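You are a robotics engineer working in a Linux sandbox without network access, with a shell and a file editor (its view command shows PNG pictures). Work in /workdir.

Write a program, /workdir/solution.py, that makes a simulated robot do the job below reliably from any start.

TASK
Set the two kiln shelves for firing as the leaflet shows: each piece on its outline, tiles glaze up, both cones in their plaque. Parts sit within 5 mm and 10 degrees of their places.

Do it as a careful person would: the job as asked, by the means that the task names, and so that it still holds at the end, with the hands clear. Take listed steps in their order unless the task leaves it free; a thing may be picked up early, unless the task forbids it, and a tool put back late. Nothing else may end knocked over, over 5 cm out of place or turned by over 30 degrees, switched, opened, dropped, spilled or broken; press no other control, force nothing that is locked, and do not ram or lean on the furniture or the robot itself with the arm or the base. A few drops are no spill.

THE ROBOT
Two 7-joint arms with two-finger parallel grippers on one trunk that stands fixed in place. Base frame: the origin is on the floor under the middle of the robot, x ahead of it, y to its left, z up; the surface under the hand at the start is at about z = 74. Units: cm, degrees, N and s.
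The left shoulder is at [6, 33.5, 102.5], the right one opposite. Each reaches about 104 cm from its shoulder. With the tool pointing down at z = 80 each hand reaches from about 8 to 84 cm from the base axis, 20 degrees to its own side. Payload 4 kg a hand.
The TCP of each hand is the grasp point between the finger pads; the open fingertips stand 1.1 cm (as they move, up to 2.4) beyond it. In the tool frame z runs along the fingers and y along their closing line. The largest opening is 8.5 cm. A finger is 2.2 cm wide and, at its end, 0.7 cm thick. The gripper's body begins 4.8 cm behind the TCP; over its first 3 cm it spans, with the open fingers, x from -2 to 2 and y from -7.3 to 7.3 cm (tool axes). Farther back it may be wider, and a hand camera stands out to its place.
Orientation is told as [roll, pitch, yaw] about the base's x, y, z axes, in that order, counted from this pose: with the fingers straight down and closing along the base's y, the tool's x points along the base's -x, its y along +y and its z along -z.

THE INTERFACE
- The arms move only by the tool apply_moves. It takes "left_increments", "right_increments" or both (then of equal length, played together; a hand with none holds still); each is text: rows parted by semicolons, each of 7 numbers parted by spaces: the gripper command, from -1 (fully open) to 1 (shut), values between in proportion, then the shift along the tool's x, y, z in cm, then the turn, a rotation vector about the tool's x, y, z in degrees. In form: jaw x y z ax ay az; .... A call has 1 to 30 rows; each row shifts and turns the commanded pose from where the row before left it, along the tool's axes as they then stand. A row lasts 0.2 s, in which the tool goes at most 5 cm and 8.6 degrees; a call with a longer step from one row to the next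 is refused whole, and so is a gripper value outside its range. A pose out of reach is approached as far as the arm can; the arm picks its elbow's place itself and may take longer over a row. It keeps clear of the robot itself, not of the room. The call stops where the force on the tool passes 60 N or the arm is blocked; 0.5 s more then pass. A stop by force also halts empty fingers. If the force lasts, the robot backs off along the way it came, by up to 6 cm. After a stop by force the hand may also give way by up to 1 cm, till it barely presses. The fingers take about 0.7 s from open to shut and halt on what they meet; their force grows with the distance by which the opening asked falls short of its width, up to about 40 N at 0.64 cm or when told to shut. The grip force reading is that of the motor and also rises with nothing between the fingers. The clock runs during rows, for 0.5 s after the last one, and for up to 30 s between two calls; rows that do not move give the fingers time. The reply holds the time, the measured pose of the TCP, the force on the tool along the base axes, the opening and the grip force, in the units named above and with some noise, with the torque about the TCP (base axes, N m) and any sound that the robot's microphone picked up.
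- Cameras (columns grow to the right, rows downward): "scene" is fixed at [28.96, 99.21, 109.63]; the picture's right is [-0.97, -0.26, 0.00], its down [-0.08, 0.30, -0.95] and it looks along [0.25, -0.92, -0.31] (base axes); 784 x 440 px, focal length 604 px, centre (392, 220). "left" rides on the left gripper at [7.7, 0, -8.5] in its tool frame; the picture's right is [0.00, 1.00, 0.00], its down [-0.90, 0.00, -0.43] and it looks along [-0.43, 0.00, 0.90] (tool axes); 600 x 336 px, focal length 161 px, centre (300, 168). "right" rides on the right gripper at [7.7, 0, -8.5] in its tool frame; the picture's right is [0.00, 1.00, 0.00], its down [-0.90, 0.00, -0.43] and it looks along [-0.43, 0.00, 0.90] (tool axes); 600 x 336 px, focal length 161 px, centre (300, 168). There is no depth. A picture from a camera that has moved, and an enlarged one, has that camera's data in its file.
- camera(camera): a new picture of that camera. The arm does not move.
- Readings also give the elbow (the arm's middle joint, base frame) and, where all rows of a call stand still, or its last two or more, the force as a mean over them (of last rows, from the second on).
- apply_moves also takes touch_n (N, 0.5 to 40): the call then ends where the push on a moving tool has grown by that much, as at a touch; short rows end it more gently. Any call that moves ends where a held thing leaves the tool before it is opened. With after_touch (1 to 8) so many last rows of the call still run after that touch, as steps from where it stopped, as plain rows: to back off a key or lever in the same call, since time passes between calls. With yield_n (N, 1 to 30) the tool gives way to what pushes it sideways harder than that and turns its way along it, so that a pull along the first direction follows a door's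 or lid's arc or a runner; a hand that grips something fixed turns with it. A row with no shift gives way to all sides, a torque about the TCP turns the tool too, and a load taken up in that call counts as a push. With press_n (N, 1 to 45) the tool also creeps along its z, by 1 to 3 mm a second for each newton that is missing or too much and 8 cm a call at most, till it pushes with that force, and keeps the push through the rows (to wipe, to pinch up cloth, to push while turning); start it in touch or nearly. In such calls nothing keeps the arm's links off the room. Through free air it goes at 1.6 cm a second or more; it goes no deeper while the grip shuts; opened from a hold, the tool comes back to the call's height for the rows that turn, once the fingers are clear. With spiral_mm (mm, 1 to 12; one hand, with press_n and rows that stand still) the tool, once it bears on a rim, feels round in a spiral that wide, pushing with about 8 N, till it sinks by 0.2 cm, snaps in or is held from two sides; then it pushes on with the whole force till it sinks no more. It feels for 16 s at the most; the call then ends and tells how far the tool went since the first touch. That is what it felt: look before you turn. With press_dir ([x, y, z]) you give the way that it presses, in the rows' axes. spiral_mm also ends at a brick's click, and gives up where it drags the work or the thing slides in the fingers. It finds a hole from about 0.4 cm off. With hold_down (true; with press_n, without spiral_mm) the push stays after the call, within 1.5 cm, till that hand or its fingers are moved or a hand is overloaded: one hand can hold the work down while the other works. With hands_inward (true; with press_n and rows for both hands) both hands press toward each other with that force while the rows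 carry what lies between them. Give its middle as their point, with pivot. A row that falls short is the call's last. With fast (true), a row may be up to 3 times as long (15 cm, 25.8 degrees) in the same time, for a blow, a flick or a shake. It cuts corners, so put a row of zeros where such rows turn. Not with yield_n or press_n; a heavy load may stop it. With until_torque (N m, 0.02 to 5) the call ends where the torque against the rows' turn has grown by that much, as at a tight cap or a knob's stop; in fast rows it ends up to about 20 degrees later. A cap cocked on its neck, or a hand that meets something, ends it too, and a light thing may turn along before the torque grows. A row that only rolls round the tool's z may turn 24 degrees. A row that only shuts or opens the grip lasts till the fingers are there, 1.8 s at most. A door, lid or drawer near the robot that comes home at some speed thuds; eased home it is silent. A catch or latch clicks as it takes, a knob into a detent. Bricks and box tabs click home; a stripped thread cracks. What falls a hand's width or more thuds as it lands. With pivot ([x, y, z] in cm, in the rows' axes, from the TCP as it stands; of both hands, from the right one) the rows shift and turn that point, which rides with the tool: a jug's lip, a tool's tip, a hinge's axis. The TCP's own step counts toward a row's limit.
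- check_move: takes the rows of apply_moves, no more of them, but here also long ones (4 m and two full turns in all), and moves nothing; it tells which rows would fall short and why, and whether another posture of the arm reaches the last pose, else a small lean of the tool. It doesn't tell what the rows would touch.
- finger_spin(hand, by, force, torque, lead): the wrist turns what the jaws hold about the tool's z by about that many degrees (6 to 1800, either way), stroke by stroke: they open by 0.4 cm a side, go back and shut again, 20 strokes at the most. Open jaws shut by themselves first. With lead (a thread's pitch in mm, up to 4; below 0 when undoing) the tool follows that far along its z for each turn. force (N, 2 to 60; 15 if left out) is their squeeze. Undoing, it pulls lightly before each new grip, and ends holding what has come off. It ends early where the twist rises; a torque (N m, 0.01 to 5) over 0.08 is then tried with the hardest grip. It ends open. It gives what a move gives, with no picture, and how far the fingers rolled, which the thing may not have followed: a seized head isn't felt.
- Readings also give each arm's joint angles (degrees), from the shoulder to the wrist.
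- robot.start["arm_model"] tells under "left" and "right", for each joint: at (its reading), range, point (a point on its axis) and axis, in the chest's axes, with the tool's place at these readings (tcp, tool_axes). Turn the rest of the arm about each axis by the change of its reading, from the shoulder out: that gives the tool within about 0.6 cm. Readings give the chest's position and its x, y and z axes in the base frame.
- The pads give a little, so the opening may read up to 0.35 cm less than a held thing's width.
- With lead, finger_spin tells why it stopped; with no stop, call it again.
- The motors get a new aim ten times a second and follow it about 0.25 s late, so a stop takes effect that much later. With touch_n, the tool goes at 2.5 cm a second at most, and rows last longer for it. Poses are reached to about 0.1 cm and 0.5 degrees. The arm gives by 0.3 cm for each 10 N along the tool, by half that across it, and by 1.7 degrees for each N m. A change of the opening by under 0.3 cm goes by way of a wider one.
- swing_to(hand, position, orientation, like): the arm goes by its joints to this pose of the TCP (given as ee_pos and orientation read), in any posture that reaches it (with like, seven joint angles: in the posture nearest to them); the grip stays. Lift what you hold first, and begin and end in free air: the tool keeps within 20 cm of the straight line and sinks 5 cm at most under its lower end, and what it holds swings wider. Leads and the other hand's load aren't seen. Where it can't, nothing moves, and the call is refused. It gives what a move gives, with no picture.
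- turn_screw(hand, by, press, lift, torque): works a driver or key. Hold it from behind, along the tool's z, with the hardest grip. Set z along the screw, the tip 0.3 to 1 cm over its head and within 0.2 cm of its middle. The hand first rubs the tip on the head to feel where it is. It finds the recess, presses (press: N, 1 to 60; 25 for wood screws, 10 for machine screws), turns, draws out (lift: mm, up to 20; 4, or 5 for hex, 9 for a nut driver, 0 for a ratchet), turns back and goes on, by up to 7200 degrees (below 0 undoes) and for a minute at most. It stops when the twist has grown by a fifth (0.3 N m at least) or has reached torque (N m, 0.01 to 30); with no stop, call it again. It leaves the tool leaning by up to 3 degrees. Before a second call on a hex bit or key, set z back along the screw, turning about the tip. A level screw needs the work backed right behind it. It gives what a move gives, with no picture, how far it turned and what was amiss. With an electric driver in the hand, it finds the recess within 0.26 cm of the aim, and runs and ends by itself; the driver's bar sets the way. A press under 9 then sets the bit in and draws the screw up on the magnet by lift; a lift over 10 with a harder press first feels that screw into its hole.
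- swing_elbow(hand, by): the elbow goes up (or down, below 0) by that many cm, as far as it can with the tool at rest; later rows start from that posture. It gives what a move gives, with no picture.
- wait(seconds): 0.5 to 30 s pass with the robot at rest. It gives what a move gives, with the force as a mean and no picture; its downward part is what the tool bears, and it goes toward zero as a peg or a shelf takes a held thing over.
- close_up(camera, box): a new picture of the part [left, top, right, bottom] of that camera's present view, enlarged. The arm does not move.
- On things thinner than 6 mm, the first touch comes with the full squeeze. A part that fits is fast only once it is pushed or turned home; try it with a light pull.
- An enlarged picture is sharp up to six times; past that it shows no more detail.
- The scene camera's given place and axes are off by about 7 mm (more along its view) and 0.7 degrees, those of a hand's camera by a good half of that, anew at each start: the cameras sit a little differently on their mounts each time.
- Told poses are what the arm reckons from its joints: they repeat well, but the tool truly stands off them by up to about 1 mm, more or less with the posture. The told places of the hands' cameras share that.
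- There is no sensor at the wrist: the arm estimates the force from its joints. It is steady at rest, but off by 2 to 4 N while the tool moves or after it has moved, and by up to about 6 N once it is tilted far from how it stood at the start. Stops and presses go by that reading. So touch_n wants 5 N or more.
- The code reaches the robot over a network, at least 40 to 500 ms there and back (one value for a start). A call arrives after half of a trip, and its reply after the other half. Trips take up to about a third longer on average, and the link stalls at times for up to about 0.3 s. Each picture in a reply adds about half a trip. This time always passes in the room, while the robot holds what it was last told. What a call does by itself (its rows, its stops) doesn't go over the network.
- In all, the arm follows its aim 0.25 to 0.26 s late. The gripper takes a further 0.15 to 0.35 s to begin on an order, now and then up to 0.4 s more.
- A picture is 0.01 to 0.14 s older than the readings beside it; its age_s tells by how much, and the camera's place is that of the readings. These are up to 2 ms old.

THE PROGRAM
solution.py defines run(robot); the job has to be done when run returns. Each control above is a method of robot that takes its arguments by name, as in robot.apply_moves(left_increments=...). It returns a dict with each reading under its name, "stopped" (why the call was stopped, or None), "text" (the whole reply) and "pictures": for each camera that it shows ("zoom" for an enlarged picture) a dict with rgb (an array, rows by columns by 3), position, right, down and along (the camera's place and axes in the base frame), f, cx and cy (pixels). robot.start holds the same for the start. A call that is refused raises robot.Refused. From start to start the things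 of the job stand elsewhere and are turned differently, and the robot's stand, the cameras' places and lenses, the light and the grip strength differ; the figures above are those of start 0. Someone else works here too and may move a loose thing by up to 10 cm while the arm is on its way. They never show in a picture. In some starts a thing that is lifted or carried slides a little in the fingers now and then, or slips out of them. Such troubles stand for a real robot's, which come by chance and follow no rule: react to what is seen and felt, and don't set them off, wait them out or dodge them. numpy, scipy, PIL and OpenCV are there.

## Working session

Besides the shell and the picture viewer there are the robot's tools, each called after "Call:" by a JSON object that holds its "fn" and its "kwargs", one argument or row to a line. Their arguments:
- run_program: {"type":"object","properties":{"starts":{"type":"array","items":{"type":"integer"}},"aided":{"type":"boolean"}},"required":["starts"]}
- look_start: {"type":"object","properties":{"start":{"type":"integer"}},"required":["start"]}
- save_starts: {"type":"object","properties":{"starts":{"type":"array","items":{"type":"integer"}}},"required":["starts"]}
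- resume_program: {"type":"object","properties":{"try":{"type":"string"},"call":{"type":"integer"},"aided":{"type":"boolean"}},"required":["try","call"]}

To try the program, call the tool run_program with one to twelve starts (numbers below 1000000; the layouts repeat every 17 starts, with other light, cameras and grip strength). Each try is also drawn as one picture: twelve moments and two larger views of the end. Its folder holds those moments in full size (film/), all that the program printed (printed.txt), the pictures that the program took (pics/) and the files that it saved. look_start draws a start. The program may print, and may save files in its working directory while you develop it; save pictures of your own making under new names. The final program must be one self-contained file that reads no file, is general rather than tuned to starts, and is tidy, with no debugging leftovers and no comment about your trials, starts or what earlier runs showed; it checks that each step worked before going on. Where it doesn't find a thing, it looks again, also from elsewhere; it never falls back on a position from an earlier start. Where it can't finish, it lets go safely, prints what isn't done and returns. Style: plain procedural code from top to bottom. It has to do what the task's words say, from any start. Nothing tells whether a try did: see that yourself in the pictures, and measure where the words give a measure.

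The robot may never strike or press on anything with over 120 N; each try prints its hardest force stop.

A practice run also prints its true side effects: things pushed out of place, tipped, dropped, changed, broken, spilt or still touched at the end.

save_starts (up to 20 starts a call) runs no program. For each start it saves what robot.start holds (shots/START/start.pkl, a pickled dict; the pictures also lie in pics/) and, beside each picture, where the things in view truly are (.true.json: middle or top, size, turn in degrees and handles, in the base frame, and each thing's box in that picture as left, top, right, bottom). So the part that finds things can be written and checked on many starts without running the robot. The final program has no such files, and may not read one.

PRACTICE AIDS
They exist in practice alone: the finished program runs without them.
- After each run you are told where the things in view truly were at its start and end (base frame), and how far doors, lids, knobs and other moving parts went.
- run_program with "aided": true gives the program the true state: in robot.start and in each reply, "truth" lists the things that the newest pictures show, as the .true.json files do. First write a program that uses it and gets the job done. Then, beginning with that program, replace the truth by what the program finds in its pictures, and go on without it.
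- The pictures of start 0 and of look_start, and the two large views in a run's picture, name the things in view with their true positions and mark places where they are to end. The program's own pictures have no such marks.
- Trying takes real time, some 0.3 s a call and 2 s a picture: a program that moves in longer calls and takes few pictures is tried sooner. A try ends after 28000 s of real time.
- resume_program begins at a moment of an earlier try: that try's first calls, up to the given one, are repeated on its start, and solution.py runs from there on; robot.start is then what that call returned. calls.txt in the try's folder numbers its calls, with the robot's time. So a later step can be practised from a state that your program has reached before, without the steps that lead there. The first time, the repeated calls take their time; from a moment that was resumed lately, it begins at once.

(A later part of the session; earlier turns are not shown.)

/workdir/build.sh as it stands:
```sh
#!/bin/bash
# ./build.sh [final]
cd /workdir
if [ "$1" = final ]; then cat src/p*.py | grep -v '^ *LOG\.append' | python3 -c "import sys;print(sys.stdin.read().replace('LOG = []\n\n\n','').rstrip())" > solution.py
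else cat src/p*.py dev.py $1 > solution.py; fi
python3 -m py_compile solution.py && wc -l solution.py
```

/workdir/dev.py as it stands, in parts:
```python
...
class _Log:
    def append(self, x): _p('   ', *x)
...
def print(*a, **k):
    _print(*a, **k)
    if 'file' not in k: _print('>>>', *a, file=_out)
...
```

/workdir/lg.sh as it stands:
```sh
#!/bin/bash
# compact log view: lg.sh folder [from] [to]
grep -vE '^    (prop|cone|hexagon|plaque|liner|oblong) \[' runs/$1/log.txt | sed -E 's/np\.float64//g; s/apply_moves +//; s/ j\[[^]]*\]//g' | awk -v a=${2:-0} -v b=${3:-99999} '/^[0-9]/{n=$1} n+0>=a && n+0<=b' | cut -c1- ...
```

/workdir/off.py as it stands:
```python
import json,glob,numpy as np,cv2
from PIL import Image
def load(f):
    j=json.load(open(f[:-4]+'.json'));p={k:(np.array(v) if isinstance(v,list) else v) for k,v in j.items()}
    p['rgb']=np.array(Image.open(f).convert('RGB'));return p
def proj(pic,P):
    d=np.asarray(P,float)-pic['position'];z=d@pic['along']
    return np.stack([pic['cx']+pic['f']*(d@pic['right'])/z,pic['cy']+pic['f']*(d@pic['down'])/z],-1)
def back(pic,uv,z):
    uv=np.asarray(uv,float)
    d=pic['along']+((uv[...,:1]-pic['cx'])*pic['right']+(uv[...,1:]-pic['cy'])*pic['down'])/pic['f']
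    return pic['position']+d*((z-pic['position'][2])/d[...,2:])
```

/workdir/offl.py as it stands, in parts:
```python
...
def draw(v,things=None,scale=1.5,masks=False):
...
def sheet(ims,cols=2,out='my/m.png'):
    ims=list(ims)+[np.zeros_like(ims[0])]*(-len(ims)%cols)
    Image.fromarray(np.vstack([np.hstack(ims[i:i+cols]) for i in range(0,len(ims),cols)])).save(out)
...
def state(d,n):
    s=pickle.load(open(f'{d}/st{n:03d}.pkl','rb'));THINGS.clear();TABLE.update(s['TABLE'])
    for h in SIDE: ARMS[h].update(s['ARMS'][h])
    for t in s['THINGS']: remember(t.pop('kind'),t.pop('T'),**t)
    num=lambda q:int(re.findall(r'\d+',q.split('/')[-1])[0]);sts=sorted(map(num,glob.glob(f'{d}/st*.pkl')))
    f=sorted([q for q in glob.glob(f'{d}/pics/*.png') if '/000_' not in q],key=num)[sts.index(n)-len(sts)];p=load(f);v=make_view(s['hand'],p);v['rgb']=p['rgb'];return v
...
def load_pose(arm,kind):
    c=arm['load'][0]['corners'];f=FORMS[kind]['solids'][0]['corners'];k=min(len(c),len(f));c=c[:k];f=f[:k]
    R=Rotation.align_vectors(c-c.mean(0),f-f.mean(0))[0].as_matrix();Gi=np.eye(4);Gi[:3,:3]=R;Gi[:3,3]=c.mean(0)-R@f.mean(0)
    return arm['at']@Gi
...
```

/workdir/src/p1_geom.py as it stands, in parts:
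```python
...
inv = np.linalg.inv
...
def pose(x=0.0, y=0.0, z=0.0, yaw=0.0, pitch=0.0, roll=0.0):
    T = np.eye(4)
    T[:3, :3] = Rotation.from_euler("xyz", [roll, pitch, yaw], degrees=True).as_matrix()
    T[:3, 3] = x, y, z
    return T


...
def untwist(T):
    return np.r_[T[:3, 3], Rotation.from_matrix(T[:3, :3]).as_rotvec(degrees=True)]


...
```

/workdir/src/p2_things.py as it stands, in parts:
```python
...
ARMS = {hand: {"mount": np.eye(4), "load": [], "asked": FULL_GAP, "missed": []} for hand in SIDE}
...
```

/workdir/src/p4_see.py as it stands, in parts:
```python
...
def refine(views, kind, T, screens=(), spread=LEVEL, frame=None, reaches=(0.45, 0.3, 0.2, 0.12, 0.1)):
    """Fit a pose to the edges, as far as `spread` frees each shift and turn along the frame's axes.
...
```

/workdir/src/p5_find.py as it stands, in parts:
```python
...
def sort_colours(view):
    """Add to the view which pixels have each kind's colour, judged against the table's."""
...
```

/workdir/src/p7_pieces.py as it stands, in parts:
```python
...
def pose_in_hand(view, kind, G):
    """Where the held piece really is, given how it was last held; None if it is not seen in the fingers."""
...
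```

```bash
cd /workdir && ./build.sh && cat > sm.sh <<'E'
#!/bin/bash
# summary of a run folder
for d in "$@"; do f=runs/$d/log.txt; echo "== $d $(tail -1 $f | cut -c1-40)"
sed 's/np.float64//g' $f | awk '/^[0-9]/{n=$1} /^>>>|shelf plan|rake plan|pressure|shelf lost|stopped in|out of reach/{print n": "substr($0,1,170); next} /^    seat/{gsub(/[][]/,""); if ($4>0.24||$5>4) print n": "$0} /^    inspect/{gsub(/[][]/,""); if ($6>0.3||$7>4||$4<0.55||$5=="True") print n": "$0} /lowered to/{gsub(/[][]/,""); if ($5>0.25) print n": "$0} /in hand/{gsub(/[][]/,""); if ($4>0.45||$4<-0.45||$8>3||$8<-3||$10<0.55) print n": "$0}'
done
E
chmod +x sm.sh; ./sm.sh 020_start0 | head -8
```

```text
1673 solution.py
== 020_start0 real 920.804931640625 cpu 39.691280944
215:   shelf plan 1.03s ((0, 0, 1, 1), (4.3), (35.2), [(0, 5, [15.1, -0.0, -0.0, 180.0, 12.0, 0.0], []), (180, 5, [-15.1, 0.0, -0.0, -0.0, 12.0, 0.0], [])])
226:     pressure 17.50930415480459 every row is in reach
301:   rake plan 0.75s ('left', [83.3, 36.8, 76.6, -2.3, 18.0, 0.0], [-4.0, 0.2, 0.0], (4.0), (4.0), (2.2), [])
304:   rake plan 0.69s ('left', [82.9, 36.8, 76.6, -2.4, 18.0, 0.0], [-3.8, -1.2, 0.0], (4.0), (4.0), (3.9), [])
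365: 365 apply_moves  592.0 right n5 [55.2, -14.38, 87.49] [0.0, 0.1, -179.5] gap 2.20 F[1.4, -1.4, 0.9] j[21, 38, 1, 84, -1, 57, -20] stopped in row 4 (right hand): the force
365:     lowered to 0.02 0.06 0.95
371: 371 apply_moves  597.4 right n5 [55.38, -14.41, 87.53] [-0.1, 0.2, -179.4] gap 2.20 F[1.4, -1.1, 2.6] j[21, 38, 1, 84, -1, 57, -19] stopped in row 4 (right hand): the for
```

Call:
{"fn": "run_program", "kwargs": {
  "starts": [18,20]
}}

```text
start 18: the program ran to its end; ended at 613 s after 368 calls; force stops 0; side effects: none; picture: runs/021_start18/film.png
truly, at the start (base frame, cm): bottom shelf middle [53.7, -11.0, 75.1], turned 54.0 degrees; upper shelf middle [51.6, 22.1, 78.2], turned -65.0 degrees; small hexagon middle [51.1, -41.9, 74.5], turned -78.0 degrees; small hexagon middle [59.0, -36.4, 74.5], turned -81.0 degrees; small hexagon middle [68.0, -38.6, 74.5], turned -104.0 degrees; small hexagon middle [35.2, -36.1, 74.5], turned -1.0 degrees; small hexagon middle [44.6, -51.1, 74.5], turned 122.0 degrees; small hexagon middle [62.2, -48.8, 74.5], turned 27.0 degrees; small hexagon middle [82.8, -44.7, 74.5], turned -85.0 degrees; small hexagon middle [79.1, -34.7, 74.5], turned 43.0 degrees; shelf prop middle [76.0, -8.5, 76.5], turned 1.0 degrees; shelf prop middle [85.3, -26.7, 76.5], turned 66.0 degrees; shelf prop middle [69.7, 14.5, 76.5], turned -109.0 degrees; shelf prop middle [70.9, 22.6, 76.5], turned 120.0 degrees; small oblong middle [71.7, 29.7, 74.5], turned 173.0 degrees; short liner middle [74.8, 14.0, 74.5], turned -82.0 degrees
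truly, at the end (base frame, cm): bottom shelf middle [53.7, -11.0, 75.1], turned 54.0 degrees; upper shelf middle [53.7, -10.9, 82.0], turned -126.0 degrees; small hexagon middle [50.3, -15.7, 76.7], turned 114.0 degrees; small hexagon middle [55.8, -19.6, 76.7], turned -126.0 degrees; small hexagon middle [62.5, -10.3, 76.7], turned 53.0 degrees; shelf prop middle [42.2, -17.2, 78.7], turned -37.0 degrees; shelf prop middle [51.4, -23.9, 78.7], turned 143.0 degrees; small oblong middle [61.6, -6.4, 83.3], turned 54.0 degrees; short liner middle [52.3, -20.1, 83.3], turned -127.0 degrees; witness cone middle [56.1, -12.6, 86.4], turned 53.0 degrees; small oblong middle [46.0, -15.5, 83.3], turned 53.0 degrees; short liner middle [55.4, -1.7, 83.3], turned -127.0 degrees; witness cone middle [51.7, -9.2, 86.4], turned 54.0 degrees; cone plaque middle [53.8, -10.9, 83.4], turned 54.0 degrees; insulator bead middle [50.8, -80.0, 75.0], turned -93.0 degrees; insulator bead middle [57.8, -83.0, 75.0], turned -88.0 degrees
Both shelves are set.

start 20: the program ran to its end; ended at 662 s after 401 calls; force stops 0; side effects: none; picture: runs/021_start20/film.png
truly, at the start (base frame, cm): bottom shelf middle [43.2, -9.3, 75.1], turned 52.0 degrees; upper shelf middle [52.8, 20.9, 78.2], turned -89.0 degrees; small hexagon middle [56.2, -39.3, 74.5], turned -58.0 degrees; small hexagon middle [71.8, -55.9, 74.5], turned -97.0 degrees; small hexagon middle [91.9, -30.8, 74.5], turned -89.0 degrees; small hexagon middle [49.9, -48.2, 74.5], turned -156.0 degrees; small hexagon middle [42.6, -35.5, 74.5], turned -113.0 degrees; small hexagon middle [66.4, -43.4, 74.5], turned 25.0 degrees; small hexagon middle [72.0, -33.6, 74.5], turned -47.0 degrees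; small hexagon middle [87.1, -41.6, 74.5], turned 32.0 degrees; shelf prop middle [67.1, 3.1, 76.5], turned 19.0 degrees; shelf prop middle [65.3, -15.0, 76.5], turned -31.0 degrees; shelf prop middle [65.4, 21.9, 76.5], turned -83.0 degrees; shelf prop middle [65.0, -8.1, 76.5], turned -106.0 degrees; small oblong middle [31.9, 17.0, 74.5], turned 129.0 degrees; short liner middle [70.3, 13.8, 74.5], turned 61.0 degrees
truly, at the end (base frame, cm): bottom shelf middle [43.2, -9.3, 75.1], turned 52.0 degrees; upper shelf middle [43.2, -9.4, 82.0], turned -128.0 degrees; small hexagon middle [45.7, -11.4, 76.7], turned -68.0 degrees; small hexagon middle [52.0, -8.9, 76.7], turned -68.0 degrees; small hexagon middle [44.8, -17.9, 76.7], turned 172.0 degrees; small hexagon middle [41.5, -0.6, 76.7], turned 172.0 degrees; small hexagon middle [34.3, -9.6, 76.7], turned -128.0 degrees; shelf prop middle [40.2, -22.2, 78.7], turned -39.0 degrees; shelf prop middle [31.5, -15.2, 78.7], turned -129.0 degrees; small oblong middle [51.2, -5.1, 83.3], turned 52.0 degrees; short liner middle [45.1, -0.2, 83.3], turned -128.0 degrees; witness cone middle [45.3, -11.4, 86.4], turned -128.0 degrees; small oblong middle [35.2, -13.7, 83.3], turned 52.0 degrees; short liner middle [41.4, -18.6, 83.3], turned 52.0 degrees; witness cone middle [40.8, -7.9, 86.4], turned -129.0 degrees; cone plaque middle [43.1, -9.6, 83.4], turned -128.0 degrees
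Both shelves are set.
```

Call:
{"fn": "run_program", "kwargs": {
  "starts": [21]
}}

```text
start 21: the program ran to its end; ended at 408 s after 234 calls; force stops 0; side effects: none; picture: runs/022_start21/film.png
truly, at the start (base frame, cm): bottom shelf middle [45.9, -15.1, 75.1], turned 127.0 degrees; upper shelf middle [62.6, 16.9, 78.2], turned -89.0 degrees; small hexagon middle [55.7, -42.3, 74.5], turned -113.0 degrees; small hexagon middle [62.1, -51.6, 74.5], turned 59.0 degrees; small hexagon middle [75.1, -47.7, 74.5], turned 34.0 degrees; small hexagon middle [44.4, -41.0, 74.5], turned 114.0 degrees; small hexagon middle [48.8, -53.7, 74.5], turned -8.0 degrees; small hexagon middle [97.1, -27.5, 74.5], turned -139.0 degrees; small hexagon middle [78.8, -31.1, 74.5], turned -4.0 degrees; small hexagon middle [74.3, -57.7, 74.5], turned -155.0 degrees; shelf prop middle [68.7, -30.2, 76.5], turned -145.0 degrees; shelf prop middle [79.4, -20.0, 76.5], turned -42.0 degrees; shelf prop middle [76.0, -1.8, 76.5], turned -159.0 degrees; shelf prop middle [67.1, -22.2, 76.5], turned 174.0 degrees; small oblong middle [68.8, -2.4, 74.5], turned -99.0 degrees; short liner middle [74.3, 13.7, 74.5], turned -67.0 degrees
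truly, at the end (base frame, cm): bottom shelf middle [45.9, -15.1, 75.1], turned 127.0 degrees; upper shelf middle [62.6, 16.9, 78.2], turned -89.0 degrees; small hexagon middle [48.8, -13.1, 76.7], turned -114.0 degrees; small hexagon middle [49.6, -19.9, 76.7], turned 6.0 degrees; small hexagon middle [37.2, -14.5, 76.7], turned 67.0 degrees; small hexagon middle [43.3, -17.1, 76.7], turned 126.0 degrees; small hexagon middle [42.5, -10.4, 76.7], turned -54.0 degrees; small hexagon middle [97.1, -27.5, 74.5], turned -139.0 degrees; small hexagon middle [48.0, -6.5, 76.7], turned 67.0 degrees; small hexagon middle [44.1, -23.8, 76.7], turned -54.0 degrees; shelf prop middle [68.7, -30.2, 76.5], turned -145.0 degrees; shelf prop middle [79.4, -20.0, 76.5], turned -42.0 degrees; shelf prop middle [76.0, -1.8, 76.5], turned -159.0 degrees; shelf prop middle [67.1, -22.2, 76.5], turned 174.0 degrees; small oblong middle [68.8, -2.4, 74.5], turned -99.0 degrees; short liner middle [74.3, 13.7, 74.5], turned -67.0 degrees
Not done. Not in place: hexagon, prop, prop, prop, prop, upper shelf, plaque, liner, liner, oblong, oblong, cone, cone.
```

```bash
cd /workdir; ./sm.sh $(ls runs | tail -3)
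```

```text
== 021_start18 real 630.6196918487549 cpu 31.934624498
218:   shelf plan 1.13s ((0, 0, -1, 1), (10.2), (35.3), [(0, 5, [15.1, 0.0, -0.0, 0.0, -12.0, 0.0], []), (180, 2.5, [-15.2, 0.0, 0.3, -0.0, 12.0, 0.0], [])])
229:     pressure 17.380837617542227 every row is in reach
275:     seat liner 0 0.27 0.25
289:     seat liner 1 0.36 0.57
368: >>> Both shelves are set.
== 021_start20 real 700.4342141151428 cpu 40.591197473
178:     in hand prop  0.72  0.11  0.64 -0.01  0.01  0.07 0.86
181:     in hand prop -0.62 -0.07  0.49  0.05 -4.3  -0.03 0.95
243:     inspect hexagon 4 0.51 False 0.15 0.03
243:   shelf plan 1.38s ((0, 270, -1, 1), (23.2), (17.4), [(270, 2.5, [0.3, -8.6, 0.7, -90.0, -2.0, -19.0], []), (90, 4, [-0.1, 8.7, 0.3, -90.0, 12.0, 9.0], [])])
254:     pressure 19.129276456603247 every row is in reach
329:   rake plan 0.26s ('left', [92.9, 24.4, 76.8, -15.7, 32.0, 0.0], [-7.0, 0.7, 0.0], (4.9), 0.9, (19.1), [])
332:   rake plan 0.23s ('left', [92.9, 24.4, 76.8, -15.7, 32.0, 0.0], [-7.0, 0.7, 0.0], (4.9), 0.9, (19.1), [])
333: 333 apply_moves  546.9 left n11 [90.26, 24.46, 101.14] [-0.2, 30.8, 166.5] gap 4.92 F[-1.0, -1.2, -0.2] j[4, 69, 16, 2, -21, 79, 9]  ['left hand out of reach, approached 
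334: 334 apply_moves  548.4 left n3 [90.09, 24.45, 102.1] [-0.3, 31.1, 166.5] gap 4.92 F[-0.6, -0.9, -0.8] j[4, 68, 16, 1, -21, 80, 9]  ['left hand out of reach, approached as
337:   rake plan 0.20s ('left', [94.2, 25.0, 76.6, -15.7, 45.0, 0.0], [-3.0, 2.6, 0.0], (4.9), 0.9, (26.2), [])
340:   rake plan 0.20s ('left', [94.2, 25.0, 76.6, -15.7, 45.0, 0.0], [-3.0, 2.6, 0.0], (4.9), 0.9, (26.2), [])
401: >>> Both shelves are set.
== 022_start21 real 458.920396566391 cpu 36.917267874
61: 61 apply_moves  111.4 right n5 [48.51, -13.08, 78.94] [0.1, -0.3, -173.6] gap 5.08 F[-1.9, 0.1, -0.7] j[34, 41, 14, 101, -14, 40, -6] stopped in row 4 (right hand): the f
61:     lowered to -0.01  0.06  0.42
66: 66 apply_moves  115.9 right n5 [48.6, -13.16, 78.94] [-0.1, -0.5, -173.9] gap 5.08 F[-1.1, -0.8, 0.2] j[34, 41, 14, 101, -15, 40, -6] stopped in row 4 (right hand): the f
66:     lowered to  0.06 -0.01  0.4 
71: 71 apply_moves  120.8 right n5 [48.54, -13.09, 78.94] [-0.1, -0.4, -173.4] gap 5.08 F[-1.1, -0.4, 0.4] j[34, 41, 14, 101, -14, 40, -6] stopped in row 5 (right hand): the 
71:     lowered to -0.    0.05  0.39
73: 73 apply_moves  125.6 right n1 [34.04, 6.05, 76.74] [-0.1, 0.0, -120.2] gap 5.08 F[-2.0, -1.0, 0.3] j[54, 44, 0, 99, -1, 37, 6] stopped in row 1 (right hand): the force o
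160:   rake plan 0.15s ('right', [96.5, -28.3, 76.5, 26.3, 45.0, 0.0], [-7.0, -0.4, 0.0], (6.6), 4.1, (14.2), [])
178:   rake plan 0.14s ('right', [96.5, -28.2, 76.5, 26.8, 45.0, 0.0], [-7.0, -0.4, 0.0], (6.6), 4.1, (14.2), [])
194:   rake plan 0.16s ('right', [96.3, -28.3, 76.5, 31.1, 45.0, 0.0], [-10.0, -0.6, 0.0], (6.6), 4.1, (16.9), [])
211:   rake plan 0.16s ('right', [96.4, -28.3, 76.5, 26.9, 45.0, 0.0], [-7.0, -0.4, 0.0], (6.6), 4.1, (14.1), [])
231:   rake plan 0.17s ('right', [96.6, -28.3, 76.5, 19.2, 45.0, 0.0], [-4.0, -0.2, 0.0], (6.6), 4.1, (17.5), [])
234: >>> Not done. Not in place: hexagon, prop, prop, prop, prop, upper shelf, plaque, liner, liner, oblong, oblong, cone, cone.
```

```bash
cd /workdir && ./lg.sh 022_start21 36 74 190; echo ...; ./lg.sh 022_start21 158 196 160
```

```text
36 72.6 right n17 [47.95, -19.56, 88.59] [0.1, 12.1, -60.3] gap 8.52 F[-0.7, -0.1, -1.1]  
37 close_up right   
    mount [ 0.09 -0.53  0.1   0.09 -0.36 -0.04 -0.17 -0.48 -0.02 -0.03] [((0.01), (1.0)), ((0.01), (1.0)), ((0.0), (1.0)), ((0.01), (1.0))]
    measure cone [62.51 38.18 73.98] [0.26 1.74 0.79]
    measure prop [ 79.58 -20.06  73.98] [0.32 4.07 0.85]
    measure prop [ 68.75 -30.19  73.98] [0.4  1.75 0.85]
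    measure hexagon [ 55.61 -42.32  73.98] [0.12 0.13 0.81]
    measure hexagon [ 75.11 -47.69  73.98] [0.03 0.35 0.96]
    measure hexagon [ 62.14 -51.73  73.98] [0.08 0.39 0.79]
    measure hexagon [ 48.74 -53.87  73.98] [0.06 1.14 0.88]
    measure hexagon [ 44.39 -41.04  73.98] [0.03 0.08 1.  ]
THINGS bottom shelf [ 46.  -15.2  74. ] 126; leaflet [83.7  0.1 74. ] 0; upper shelf [62.6 16.8 77.4] 90; wall [83.7  0.1 74. ] 0; stand [62.6 16.8 73.9] 90; cone [62.5 38.2 74. ] -52; oblon
mounts [array([ 0.09, -0.16, -0.16,  0.27, -0.32,  0.2 ]), array([ 0.09, -0.53,  0.1 ,  0.09, -0.36, -0.04])] {'z': (73.98407689270746), 'left': array([ 91.76382,  99.10917, 102.3789 ], dtyp
  plan 0.20s hexagon 8 ('right', [44.4, -41.0, 74.0], [0.0, 0.0, 2.3, -60.0, -0.0, 0.0], 1.4, [43.3, -17.1, 76.2], (3.7), [])
  plan 0.19s hexagon 8 ('right', [44.4, -41.0, 74.0], [0.0, 0.0, 2.3, -60.0, -0.0, 0.0], 1.4, [43.3, -17.1, 76.2], (3.7), [])
38 80.6 right n22 [44.35, -41.07, 82.71] [-0.1, 0.1, 173.5] gap 6.52 F[-0.3, 0.1, -0.7]  
39 camera right   
    measure hexagon [ 55.65 -42.33  73.98] [0.04 0.05 1.  ]
    measure hexagon [ 48.73 -53.77  73.98] [0.11 0.54 0.86]
    measure hexagon [ 44.4  -40.94  73.98] [0.1  0.01 0.8 ]
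40 close_up right   
    measure hexagon [ 44.4  -40.95  73.98] [0.01 0.08 0.91]
  plan 0.07s hexagon 1 ('right', [44.4, -40.9, 74.0], [0.0, 0.0, 2.3, -60.0, -0.0, 0.0], 1.4, [43.3, -17.1, 76.2], (1.2), [])
41 85.2 right n6 [44.37, -40.95, 76.23] [-0.1, 0.1, 173.5] gap 6.52 F[-1.0, 0.3, -1.4]  
42 86.8 right n3 [44.38, -40.95, 76.25] [-0.1, 0.2, 173.5] gap 5.12 F[-1.2, 0.5, -0.7]  
43 89.2 right n9 [43.35, -17.12, 80.28] [-0.2, -0.3, -173.4] gap 5.12 F[0.0, -0.4, -1.1]  
44 close_up right   
    in hand hexagon [-0.01  0.   -0.02  0.   -0.06 -0.01] 1.0
45 camera right   
    measure bottom shelf [ 45.98 -15.19  73.98] [0.03 0.01 1.  ]
46 90.6 right n2 [43.32, -17.22, 79.67] [0.2, 0.1, -173.4] gap 5.12 F[-0.6, -0.3, -1.2]  
47 92.3 right n5 [43.29, -17.17, 78.47] [-0.1, -0.3, -173.9] gap 5.12 F[-0.2, -0.6, -1.0]  
    lowered to [-0.01 -0.   -0.02]
48 93.9 right n3 [43.31, -17.16, 78.47] [-0.1, -0.3, -173.9] gap 5.68 F[-0.5, -0.6, -0.8]  
49 95.2 right n3 [43.26, -17.14, 84.99] [-0.2, -0.2, -173.9] gap 5.68 F[-0.7, 0.4, 0.3]  
50 camera right   
    measure hexagon [ 43.29 -17.21  76.18] [0.04 0.46 0.69]
51 close_up right   
    measure hexagon [ 43.37 -17.16  76.18] [0.09 0.53 0.88]
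    measure bottom shelf [ 45.98 -15.14  73.98] [0.05 0.05 0.99]
    seat hexagon 0 [0.09 0.12]
  plan 0.18s hexagon 7 ('right', [55.6, -42.3, 74.0], [0.0, 0.0, 2.3, 0.0, -0.0, 0.0], 1.4, [48.7, -13.2, 76.2], (4.1), [])
  plan 0.18s hexagon 7 ('right', [55.6, -42.3, 74.0], [0.0, 0.0, 2.3, 0.0, -0.0, 0.0], 1.4, [48.7, -13.2, 76.2], (4.1), [])
52 99.1 right n10 [55.66, -42.33, 82.88] [0.1, 0.0, -173.2] gap 6.48 F[-1.5, 0.9, -1.1]  
53 camera right   
    measure hexagon [ 62.11 -51.64  73.98] [0.09 0.24 0.88]
54 close_up right   
    measure hexagon [ 55.7  -42.33  73.98] [0.06 0.04 0.9 ]
  plan 0.08s hexagon 1 ('right', [55.7, -42.3, 74.0], [0.0, 0.0, 2.3, 0.0, -0.0, 0.0], 1.4, [48.7, -13.2, 76.2], (1.5), [])
55 103.6 right n6 [55.73, -42.32, 76.34] [0.1, 0.0, -173.2] gap 6.48 F[-0.8, 0.3, -0.1]  
56 105.4 right n3 [55.72, -42.32, 76.35] [0.1, 0.0, -173.2] gap 5.08 F[-0.2, 0.5, 0.2]  
57 108.5 right n12 [48.69, -13.15, 80.27] [-0.2, 0.1, -173.6] gap 5.08 F[-0.1, 0.1, -1.9]  
58 close_up right   
    in hand hexagon [ 0.15  0.01  0.02  0.01  0.04 -0.04] 0.81
59 camera right   
    measure bottom shelf [ 45.99 -15.12  73.98] [0.02 0.01 0.98]
60 110.0 right n2 [48.54, -13.19, 79.78] [-0.2, 0.1, -173.6] gap 5.08 F[0.0, 0.3, -2.1]  
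61 111.4 right n5 [48.51, -13.08, 78.94] [0.1, -0.3, -173.6] gap 5.08 F[-1.9, 0.1, -0.7] stopped in row 4 (right hand): the force on the tool changed by as much as was asked; the commanded p
    lowered to [-0.01  0.06  0.42]
62 113.0 right n5 [48.52, -13.15, 80.29] [0.2, 0.4, -173.6] gap 5.08 F[-0.5, -0.4, -2.2]  
63 close_up right   
    in hand hexagon [-0.01  0.    0.01  0.01  0.03 -0.03] 0.87
64 camera right   
    measure bottom shelf [ 45.99 -15.12  73.98] [0.01 0.03 1.  ]
65 114.4 right n2 [48.51, -13.14, 79.71] [0.2, 0.4, -173.6] gap 5.08 F[0.4, -0.8, 0.1]  
66 115.9 right n5 [48.6, -13.16, 78.94] [-0.1, -0.5, -173.9] gap 5.08 F[-1.1, -0.8, 0.2] stopped in row 4 (right hand): the force on the tool changed by as much as was asked; the commanded p
    lowered to [ 0.06 -0.01  0.4 ]
67 117.5 right n5 [48.5, -13.09, 80.29] [0.3, -0.2, -173.9] gap 5.08 F[-0.2, 1.0, -2.7]  
68 close_up right   
    in hand hexagon [-0.   -0.01  0.02  0.01  0.05  0.01] 0.87
69 camera right   
    measure bottom shelf [ 45.99 -15.11  73.98] [0.02 0.   0.98]
70 118.9 right n2 [48.49, -13.17, 79.81] [0.0, 0.3, -173.9] gap 5.08 F[-0.3, 0.0, -1.4]  
71 120.8 right n5 [48.54, -13.09, 78.94] [-0.1, -0.4, -173.4] gap 5.08 F[-1.1, -0.4, 0.4] stopped in row 5 (right hand): the force on the tool changed by as much as was asked; the commanded 
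    lowered to [-0.    0.05  0.39]
72 123.9 right n12 [33.97, 6.01, 78.27] [-0.2, 0.0, -120.1] gap 5.08 F[-0.7, -0.2, 0.3]  
73 125.6 right n1 [34.04, 6.05, 76.74] [-0.1, 0.0, -120.2] gap 5.08 F[-2.0, -1.0, 0.3] stopped in row 1 (right hand): the force on the tool changed by as much as was asked; the commanded pos
74 127.2 right n3 [34.06, 6.03, 76.74] [0.3, -0.1, -120.2] gap 5.68 F[-0.9, -0.3, -0.4]  
...
158 250.9 right n3 [43.97, -24.08, 85.17] [-0.2, 12.4, -113.5] gap 5.68 F[-0.3, 0.0, -0.8]  
159 camera right   
    measure hexagon [ 44.13 -23.96  76.18] [0.15 0.03 0.71]
160 close_up right   
    measure hexagon [ 44.16 -23.85  76.18] [0.12 0.15 0.9 ]
    measure bottom shelf [ 46.02 -15.21  73.98] [0.03 0.01 0.97]
    seat hexagon 6 [0.09 0.17]
  plan 0.07s hexagon 1 None
  plan 0.07s hexagon 1 None
  plan 0.47s hexagon 1 None
  rake plan 0.15s ('right', [96.5, -28.3, 76.5, 26.3, 45.0, 0.0], [-7.0, -0.4, 0.0], (6.6), 4.1, (14.2), [])
161 258.9 right n14 [87.47, -28.43, 81.83] [0.2, 39.8, -176.4] gap 8.48 F[-1.3, -1.5, -0.3]  
162 camera right   
163 263.7 right n20 [33.87, -57.88, 98.0] [-0.1, 0.3, -180.0] gap 8.48 F[-0.7, -0.2, -0.6]  
164 267.6 left n16 [47.95, 4.97, 95.22] [0.1, 5.0, -156.2] gap 8.52 F[0.1, -0.3, 0.3]  
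165 camera left   
166 270.4 left n9 [66.95, 4.99, 92.27] [-0.4, 38.1, -156.4] gap 8.52 F[-1.2, -0.2, 0.2]  
167 camera left   
168 273.6 left n11 [69.96, 34.05, 92.33] [0.1, 38.2, -156.0] gap 8.52 F[-0.2, -1.5, 2.1]  
169 camera left   
    measure cone [74.55 35.62 73.98] [0.1  1.49 0.74]
170 276.4 left n9 [47.95, 33.96, 95.36] [-0.1, 5.0, -156.2] gap 8.52 F[-0.1, -0.5, 1.0]  
171 camera left   
172 279.5 left n10 [33.95, 58.05, 97.93] [-0.1, 0.0, -179.9] gap 8.52 F[0.4, -1.4, 0.0]  
173 283.3 right n16 [48.0, -5.0, 95.2] [0.1, 5.2, 155.7] gap 8.48 F[-1.3, -0.9, -2.3]  
174 camera right   
175 286.1 right n9 [67.03, -5.09, 92.26] [0.3, 37.8, 155.9] gap 8.48 F[-1.5, -1.2, 0.9]  
176 camera right   
177 289.3 right n11 [70.03, -34.02, 92.34] [-0.1, 38.0, 155.7] gap 8.48 F[-0.7, -2.7, -0.9]  
178 camera right   
  plan 0.08s hexagon 1 None
  plan 0.08s hexagon 1 None
  plan 0.43s hexagon 1 None
  rake plan 0.14s ('right', [96.5, -28.2, 76.5, 26.8, 45.0, 0.0], [-7.0, -0.4, 0.0], (6.6), 4.1, (14.2), [])
179 295.6 right n10 [87.58, -28.19, 81.88] [0.0, 40.0, -176.0] gap 8.48 F[0.0, -1.2, 1.1]  
180 camera right   
181 300.5 right n20 [33.95, -58.02, 97.91] [-0.1, 0.2, 179.9] gap 8.48 F[-0.3, -0.4, -1.1]  
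182 303.5 left n12 [40.03, 20.92, 100.67] [0.1, 5.0, 156.1] gap 8.52 F[-1.2, 1.2, 0.3]  
183 camera left   
184 306.3 left n9 [58.94, 20.91, 97.61] [0.1, 37.8, 156.0] gap 8.52 F[0.0, 0.1, 1.1]  
185 camera left   
186 309.5 left n11 [61.98, 50.06, 97.7] [0.0, 37.8, 156.0] gap 8.52 F[-1.2, -0.3, 1.2]  
187 camera left   
188 312.2 left n9 [40.0, 50.04, 100.58] [0.2, 5.2, 156.1] gap 8.52 F[0.8, -0.3, 0.7]  
189 camera left   
190 314.7 left n8 [33.99, 58.03, 97.92] [-0.1, 0.2, 179.9] gap 8.52 F[1.1, 0.7, 0.7]  
191 317.7 right n12 [39.97, -20.96, 100.58] [0.0, 5.0, -156.1] gap 8.48 F[0.0, -0.6, -0.2]  
192 camera right   
193 320.5 right n9 [58.97, -21.0, 97.58] [0.0, 38.0, -155.8] gap 8.48 F[-0.2, -1.8, 0.1]  
194 camera right   
  plan 0.08s hexagon 1 None
  plan 0.08s hexagon 1 None
  plan 0.47s hexagon 1 None
  rake plan 0.16s ('right', [96.3, -28.3, 76.5, 31.1, 45.0, 0.0], [-10.0, -0.6, 0.0], (6.6), 4.1, (16.9), [])
195 327.3 right n13 [87.35, -28.24, 81.92] [0.1, 40.1, -176.0] gap 8.48 F[-1.2, -1.3, 0.0]  
196 camera right   
```

```bash
cd /workdir && ./lg.sh 021_start20 170 186 170; echo ...; ./lg.sh 021_start20 329 352 260; echo; ./lg.sh 021_start18 262 300 150
```

```text
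170 close_up right   
    measure hexagon [ 44.79 -17.91  76.09] [0.09 0.2  1.  ]
    measure bottom shelf [43.16 -9.39 73.89] [0.05 0.03 0.9 ]
    seat hexagon 7 [0.16 0.42]
  plan 0.07s prop 4 ('right', [64.9, -8.1, 73.9], [0.0, 0.0, 4.4, 0.0, -0.0, 0.0], 1.4, [46.0, 3.3, 76.1], (3.7), [])
  plan 0.07s prop 4 ('right', [64.9, -8.1, 73.9], [0.0, 0.0, 4.4, 0.0, -0.0, 0.0], 1.4, [46.0, 3.3, 76.1], (3.7), [])
171 swing_elbow  280.8  
172 286.8 right n24 [64.91, -8.11, 84.79] [-0.1, 0.0, -106.6] gap 4.17 F[0.4, -1.6, 0.9]  
173 camera right   
    measure prop [ 65.25 -15.06  73.89] [0.07 0.58 0.88]
    measure prop [64.98 -8.13 73.89] [0.06 0.32 0.9 ]
174 close_up right   
    measure prop [64.96 -8.12 73.89] [0.02 0.76 1.  ]
  plan 0.03s prop 1 ('right', [65.0, -8.1, 73.9], [0.0, 0.0, 4.4, 0.0, -0.0, 0.0], 1.4, [46.0, 3.3, 76.1], (1.3), [])
175 291.0 right n6 [64.92, -8.18, 78.26] [-0.1, 0.0, -107.1] gap 4.17 F[1.2, -0.5, 1.1]  
176 292.8 right n3 [64.92, -8.18, 78.29] [-0.1, 0.0, -107.1] gap 2.79 F[1.7, -1.0, 2.1]  
177 295.1 right n9 [46.01, 3.36, 82.27] [0.0, 0.1, -128.1] gap 2.79 F[0.0, -0.7, 0.0]  
178 close_up right   
    in hand prop [ 0.72  0.11  0.64 -0.01  0.01  0.07] 0.86
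179 camera right   
    measure bottom shelf [43.21 -9.25 73.89] [0.14 0.01 0.82]
180 296.7 right n2 [45.6, 2.92, 82.91] [0.0, 0.1, -128.0] gap 2.79 F[-0.1, -0.5, 0.5]  
181 close_up right   
    in hand prop [-0.62 -0.07  0.49  0.05 -4.3  -0.03] 0.95
182 camera right   
    measure bottom shelf [43.21 -9.27 73.89] [0.02 0.   0.9 ]
183 298.3 right n2 [45.87, 3.2, 83.45] [0.1, 4.2, -128.0] gap 2.79 F[0.9, -0.8, -1.1]  
184 close_up right   
    in hand prop [-0.01 -0.01  0.02  0.04  0.04 -0.02] 0.97
185 camera right   
    measure bottom shelf [43.18 -9.21 73.89] [0.07 0.11 0.8 ]
186 299.6 right n2 [45.9, 3.25, 82.87] [0.0, 4.1, -128.5] gap 2.79 F[0.0, -1.9, 0.2]  
...
329 close_up left   
    measure oblong [ 35.13 -13.73  82.67] [0.19 0.89 0.92]
    measure upper shelf [43.24 -9.34 81.17] [0.03 0.02 0.82]
    seat oblong 1 [0.22 1.14]
  plan 0.08s liner 1 None
  plan 0.08s liner 1 None
  plan 0.72s liner 1 None
  rake plan 0.26s ('left', [92.9, 24.4, 76.8, -15.7, 32.0, 0.0], [-7.0, 0.7, 0.0], (4.9), 0.9, (19.1), [])
330 542.8 left n21 [83.51, 24.74, 90.29] [-0.3, 24.9, 173.3] gap 8.52 F[0.2, -1.0, -0.9]  
331 camera left   
    measure liner [91.88 24.03 73.89] [0.11 0.13 1.  ]
332 close_up left   
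    measure liner [91.91 24.05 73.89] [0.04 0.09 1.  ]
  rake plan 0.23s ('left', [92.9, 24.4, 76.8, -15.7, 32.0, 0.0], [-7.0, 0.7, 0.0], (4.9), 0.9, (19.1), [])
333 546.9 left n11 [90.26, 24.46, 101.14] [-0.2, 30.8, 166.5] gap 4.92 F[-1.0, -1.2, -0.2]  ['left hand out of reach, approached as far as the arm can: row 6 (row 6: joint 4 at its end (1 is at the shoulder); short by 2.6 cm and 3.0 degrees)']
334 548.4 left n3 [90.09, 24.45, 102.1] [-0.3, 31.1, 166.5] gap 4.92 F[-0.6, -0.9, -0.8]  ['left hand out of reach, approached as far as the arm can: row 1 (row 1: joint 4 at its end (1 is at the shoulder); short by 2.2 cm and 0.0 degrees)']
335 551.4 left n7 [83.37, 24.88, 90.13] [-0.1, 25.0, 173.7] gap 8.52 F[1.0, -0.5, 0.3]  
336 camera left   
337 close_up left   
    measure liner [91.89 24.04 73.89] [0.02 0.   1.  ]
  plan 0.07s liner 1 None
  plan 0.08s liner 1 None
  plan 0.84s liner 1 None
  rake plan 0.20s ('left', [94.2, 25.0, 76.6, -15.7, 45.0, 0.0], [-3.0, 2.6, 0.0], (4.9), 0.9, (26.2), [])
338 554.9 left n5 [83.36, 24.89, 90.15] [-0.1, 25.0, 173.7] gap 8.52 F[0.9, -0.8, 0.7]  
339 camera left   
340 close_up left   
    measure liner [91.9  24.04 73.89] [0.01 0.   1.  ]
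  rake plan 0.20s ('left', [94.2, 25.0, 76.6, -15.7, 45.0, 0.0], [-3.0, 2.6, 0.0], (4.9), 0.9, (26.2), [])
341 558.7 left n12 [94.21, 24.97, 83.06] [0.0, 45.1, 164.2] gap 4.92 F[0.2, -1.7, 0.7]  
342 562.0 left n3 [94.23, 24.96, 76.58] [0.0, 45.1, 164.2] gap 4.92 F[-0.7, -2.1, 0.9]  
343 563.8 left n3 [94.3, 24.95, 76.84] [0.0, 45.3, 164.2] gap 1.92 F[-0.2, -0.8, 2.4]  
344 566.0 left n1 [91.26, 27.47, 76.85] [0.1, 45.3, 164.3] gap 1.92 F[2.5, -2.7, 2.3]  
345 567.7 left n3 [91.19, 27.56, 76.56] [-0.3, 44.9, 164.1] gap 4.89 F[0.8, -1.6, -1.1]  
346 568.5 left n1 [91.19, 27.56, 76.55] [-0.3, 44.9, 164.1] gap 4.89 F[0.5, -1.3, -0.7]  
347 569.7 left n3 [91.17, 27.55, 83.02] [0.4, 45.0, 164.6] gap 4.89 F[-0.3, -1.2, -0.3]  
348 572.0 left n8 [81.36, 28.65, 84.08] [-0.1, 24.9, 176.4] gap 8.49 F[1.0, -1.1, -0.2]  
349 camera left   
    measure cone [77.47 34.58 73.89] [0.09 2.2  0.94]
    measure liner [88.68 27.99 73.89] [0.27 2.81 1.  ]
350 close_up left   
    measure liner [88.7  27.98 73.89] [0.03 0.03 1.  ]
  plan 0.05s liner 1 ('left', [88.7, 28.0, 73.9], [-1.0, 0.0, 2.9, 0.0, 32.0, 0.0], 1.4, [41.3, -18.4, 82.7], (11.0), [])
  plan 0.05s liner 1 ('left', [88.7, 28.0, 73.9], [-1.0, 0.0, 2.9, 0.0, 32.0, 0.0], 1.4, [41.3, -18.4, 82.7], (11.0), [])
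351 575.0 left n6 [87.77, 28.19, 83.18] [0.2, 31.8, 167.2] gap 3.24 F[-0.8, -0.6, -1.7]  
352 camera left   

262 433.9 left n14 [71.01, 47.37, 83.01] [0.1, -0.1, 115.3] gap 3.26 F[1.4, 0.2, -0.3]  
263 camera left   
    measure cone [71.11 36.54 73.91] [0.06 0.03 0.86]
    measure liner [70.95 47.29 73.91] [0.05 0.03 0.97]
264 close_up left   
    measure liner [70.98 47.28 73.91] [0.03 0.09 0.96]
  plan 0.06s liner 1 ('left', [71.0, 47.3, 73.9], [-0.0, -0.0, 2.7, 180.0, -0.0, 0.0], 1.4, [55.5, -1.7, 82.7], (4.4), [])
265 438.3 left n6 [71.07, 47.35, 76.61] [0.0, -0.1, 115.3] gap 3.26 F[0.5, -1.1, 0.7]  
266 440.1 left n3 [71.08, 47.34, 76.63] [0.0, -0.1, 115.3] gap 1.89 F[0.6, -1.2, 0.6]  
267 445.2 left n22 [55.51, -1.69, 87.17] [0.1, 0.0, -126.6] gap 1.89 F[0.9, -0.7, -0.1]  
268 close_up left   
    in hand liner [ 0.02 -0.06 -0.   -0.   -0.05 -0.63] 0.97
269 camera left   
    measure upper shelf [ 53.78 -10.76  81.19] [0.1  0.24 0.96]
270 446.6 left n2 [55.43, -1.59, 86.54] [0.0, 0.0, -127.1] gap 1.89 F[0.6, -1.1, -0.8]  
271 448.2 left n5 [55.38, -1.71, 85.42] [0.1, 0.1, -127.2] gap 1.89 F[1.0, -1.0, 1.0]  
    lowered to [ 0.   -0.04  0.08]
272 450.0 left n3 [55.38, -1.71, 85.32] [0.1, 0.0, -127.2] gap 2.50 F[1.2, -0.1, -0.3]  
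273 451.2 left n3 [55.33, -1.75, 91.94] [0.1, 0.1, -127.1] gap 2.50 F[-0.3, -0.5, -0.5]  
274 camera left   
    measure liner [55.32 -1.64 82.69] [0.03 0.65 0.87]
275 close_up left   
    measure liner [55.43 -1.42 82.69] [0.25 0.35 0.96]
    measure upper shelf [ 53.78 -10.81  81.19] [0.05 0.04 0.91]
    seat liner 0 [0.27 0.25]
  plan 0.06s liner 1 ('left', [74.8, 14.1, 73.9], [0.7, -0.0, 2.9, 180.0, 22.0, 0.0], 1.4, [52.2, -20.0, 82.7], (13.9), [])
  plan 0.05s oblong 2 ('left', [71.7, 29.8, 73.9], [2.0, 0.0, 2.3, 0.0, -0.0, 0.0], 1.4, [61.6, -6.3, 82.7], (12.5), [])
  plan 0.05s liner 1 ('left', [74.8, 14.1, 73.9], [0.7, -0.0, 2.9, 180.0, 22.0, 0.0], 1.4, [52.2, -20.0, 82.7], (13.9), [])
276 457.8 left n24 [74.72, 14.77, 83.21] [-0.2, 22.0, 97.5] gap 3.26 F[0.6, -1.6, -0.1]  
277 camera left   
278 close_up left   
    measure liner [74.87 14.05 73.91] [0.07 0.04 1.  ]
  plan 0.06s liner 1 ('left', [74.9, 14.1, 73.9], [0.7, -0.0, 2.9, 180.0, 22.0, 0.0], 1.4, [52.2, -20.0, 82.7], (11.4), [])
279 462.1 left n6 [74.77, 14.68, 76.8] [-0.2, 21.9, 97.5] gap 3.26 F[-0.5, -0.1, 0.3]  
280 463.9 left n3 [74.78, 14.68, 76.83] [-0.2, 21.9, 97.5] gap 1.89 F[-0.1, -0.4, 0.4]  
281 467.6 left n15 [52.66, -19.36, 87.45] [0.2, 22.1, 53.4] gap 1.89 F[0.4, -0.2, -0.7]  
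282 close_up left   
    in hand liner [ 0.24 -0.   -0.01  0.02  0.02 -0.35] 1.0
283 camera left   
    measure upper shelf [ 53.83 -10.87  81.19] [0.08 0.13 0.97]
284 469.0 left n2 [52.89, -19.26, 86.75] [0.1, 22.1, 53.4] gap 1.89 F[1.1, -0.4, -1.0]  
285 470.7 left n5 [52.86, -19.26, 85.62] [-0.4, 22.0, 52.7] gap 1.89 F[0.9, -0.5, 1.5]  
    lowered to [0.04 0.03 0.14]
286 472.3 left n3 [52.78, -19.27, 85.45] [-0.4, 22.0, 52.7] gap 2.50 F[0.2, -0.2, -1.0]  
287 473.5 left n3 [52.76, -19.31, 92.02] [-0.4, 22.0, 52.7] gap 2.50 F[0.8, -0.5, -0.7]  
288 camera left   
    measure liner [ 52.3  -19.88  82.69] [0.14 1.24 0.83]
289 close_up left   
    measure liner [ 52.33 -19.74  82.69] [0.14 0.57 1.  ]
    measure upper shelf [ 53.77 -10.93  81.19] [0.09 0.1  0.9 ]
    seat liner 1 [0.36 0.57]
  plan 0.05s liner 1 ('right', [52.3, -19.7, 82.7], [0.0, 0.0, 2.7, 0.0, -0.0, 0.0], 1.4, [52.2, -20.1, 82.7], (3.1), [])
  plan 0.05s oblong 2 ('left', [71.7, 29.8, 73.9], [2.0, 0.0, 2.3, 0.0, -0.0, 0.0], 1.4, [61.6, -6.4, 82.7], (12.9), [])
  plan 0.05s liner 1 ('right', [52.3, -19.7, 82.7], [0.0, 0.0, 2.7, 0.0, -0.0, 0.0], 1.4, [52.2, -20.1, 82.7], (3.1), [])
290 480.2 left n23 [33.88, 58.03, 97.91] [0.1, 0.1, 179.9] gap 2.50 F[1.1, -0.3, 0.4]  
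291 483.9 right n13 [52.37, -19.73, 91.84] [-0.1, -0.2, -127.2] gap 3.36 F[0.1, 0.6, -0.9]  
292 camera right   
293 close_up right   
    measure liner [ 52.34 -19.73  82.69] [0.01 0.31 0.94]
  plan 0.05s liner 1 ('right', [52.3, -19.7, 82.7], [0.0, 0.0, 2.7, 0.0, -0.0, 0.0], 1.4, [52.2, -20.1, 82.7], (0.3), [])
294 488.2 right n6 [52.3, -19.75, 85.28] [-0.1, -0.1, -126.7] gap 3.36 F[0.5, 0.6, 0.6]  
295 489.8 right n3 [52.3, -19.74, 85.31] [-0.1, -0.1, -126.7] gap 1.92 F[0.6, 1.0, 1.1]  
296 491.4 right n5 [52.24, -20.07, 87.16] [0.1, 0.0, -126.7] gap 1.92 F[-0.7, 1.5, 0.2]  
297 close_up right   
    in hand liner [ 0.08 -0.07 -0.01 -0.    0.02  0.01] 1.0
298 camera right   
    measure upper shelf [ 53.84 -10.89  81.19] [0.08 0.32 0.99]
299 492.8 right n2 [52.19, -20.16, 86.46] [0.0, 0.0, -126.7] gap 1.92 F[-1.5, 2.1, 0.4]  
300 494.4 right n5 [52.32, -20.07, 85.45] [0.0, 0.0, -127.2] gap 1.92 F[0.0, 0.2, 0.5]  
    lowered to [0.09 0.06 0.11]
```

```bash
cd /workdir && cat > t8.py <<'E'
from offl import *
ims=[]
for d,n,k in (('021_start18',268,'liner'),('021_start18',282,'liner'),('022_start21',58,'hexagon'),('022_start21',44,'hexagon')):
    v=state('runs/'+d,n);a=ARMS[v['hand']]
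    T0=load_pose(a,k);T=pose_in_hand(v,k,inv(T0)@a['at'])
    tips=a['at']@pose(z=2)
    for z in (0,.2,.4,.6):
        o=[]
        for x in (-.3,0,.3):
            F,s=refine([v],k,tips@pose(x,0,z)@inv(tips)@T0,spread=(0.4, 0.15, 0.05, 0.2, 0.3, 0.5),frame=tips,reaches=(.2,.15,.1,.1));o.append((untwist(inv(tips)@F@inv(T0)@tips)[:3].round(2).tolist(),round(float(s),2)))
        print(d,n,o)
    ims.append(draw(v,[{'kind':k,'T':T}],1.3))
v=state('runs/022_start21',162);sort_colours(v);ims+=[draw(v,None,1.3),draw(v,None,1.3,True)]
sheet(ims,2)
E
python3 t8.py
```

```text
021_start18 268 [([-0.32, -0.05, -0.01], 0.81), ([0.02, -0.05, -0.01], 0.97), ([0.43, -0.05, -0.0], 0.87)]
021_start18 268 [([-0.15, -0.11, 0.19], 0.87), ([-0.03, -0.08, 0.21], 0.78), ([0.39, -0.12, 0.21], 0.89)]
021_start18 268 [([-0.14, -0.11, 0.4], 0.92), ([-0.07, -0.11, 0.39], 0.94), ([0.35, -0.11, 0.39], 0.93)]
021_start18 268 [([-0.12, -0.1, 0.59], 0.91), ([-0.11, -0.1, 0.58], 0.94), ([0.31, -0.1, 0.59], 0.89)]
021_start18 282 [([0.23, 0.02, -0.0], 0.89), ([-0.06, 0.02, -0.01], 0.85), ([0.24, 0.01, -0.01], 1.0)]
021_start18 282 [([-0.1, 0.03, 0.19], 1.0), ([-0.1, 0.03, 0.19], 1.0), ([0.19, 0.03, 0.19], 1.0)]
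021_start18 282 [([-0.15, 0.02, 0.38], 0.99), ([0.15, 0.03, 0.38], 0.99), ([0.15, 0.03, 0.38], 0.99)]
021_start18 282 [([-0.2, 0.02, 0.58], 0.89), ([0.11, 0.02, 0.58], 0.87), ([0.64, 0.03, 0.59], 0.79)]
022_start21 58 [([-0.19, -0.01, 0.0], 0.47), ([0.16, 0.02, -0.02], 0.87), ([0.16, 0.01, -0.0], 0.81)]
022_start21 58 [([-0.3, -0.05, 0.22], 0.56), ([0.05, 0.01, 0.24], 0.93), ([0.05, 0.02, 0.24], 0.96)]
022_start21 58 [([-0.41, -0.02, 0.4], 0.5), ([-0.05, 0.01, 0.41], 1.0), ([0.3, 0.01, 0.4], 0.09)]
022_start21 58 [([-0.14, 0.0, 0.56], 1.0), ([-0.14, 0.0, 0.56], 1.0), ([0.33, 0.0, 0.6], 0.16)]
022_start21 44 [([-0.12, 0.04, 0.02], 0.38), ([-0.01, 0.0, -0.02], 1.0), ([0.46, -0.0, 0.0], 0.12)]
022_start21 44 [([-0.11, 0.0, 0.16], 0.71), ([-0.11, 0.0, 0.16], 0.67), ([0.41, 0.01, 0.2], 0.11)]
022_start21 44 [([-0.22, -0.0, 0.4], 0.7), ([-0.22, 0.0, 0.4], 0.7), ([0.21, -0.01, 0.4], 0.07)]
022_start21 44 [([-0.32, 0.0, 0.6], 0.7), ([-0.0, -0.0, 0.6], 0.04), ([0.13, -0.08, 0.6], 0.11)]
```

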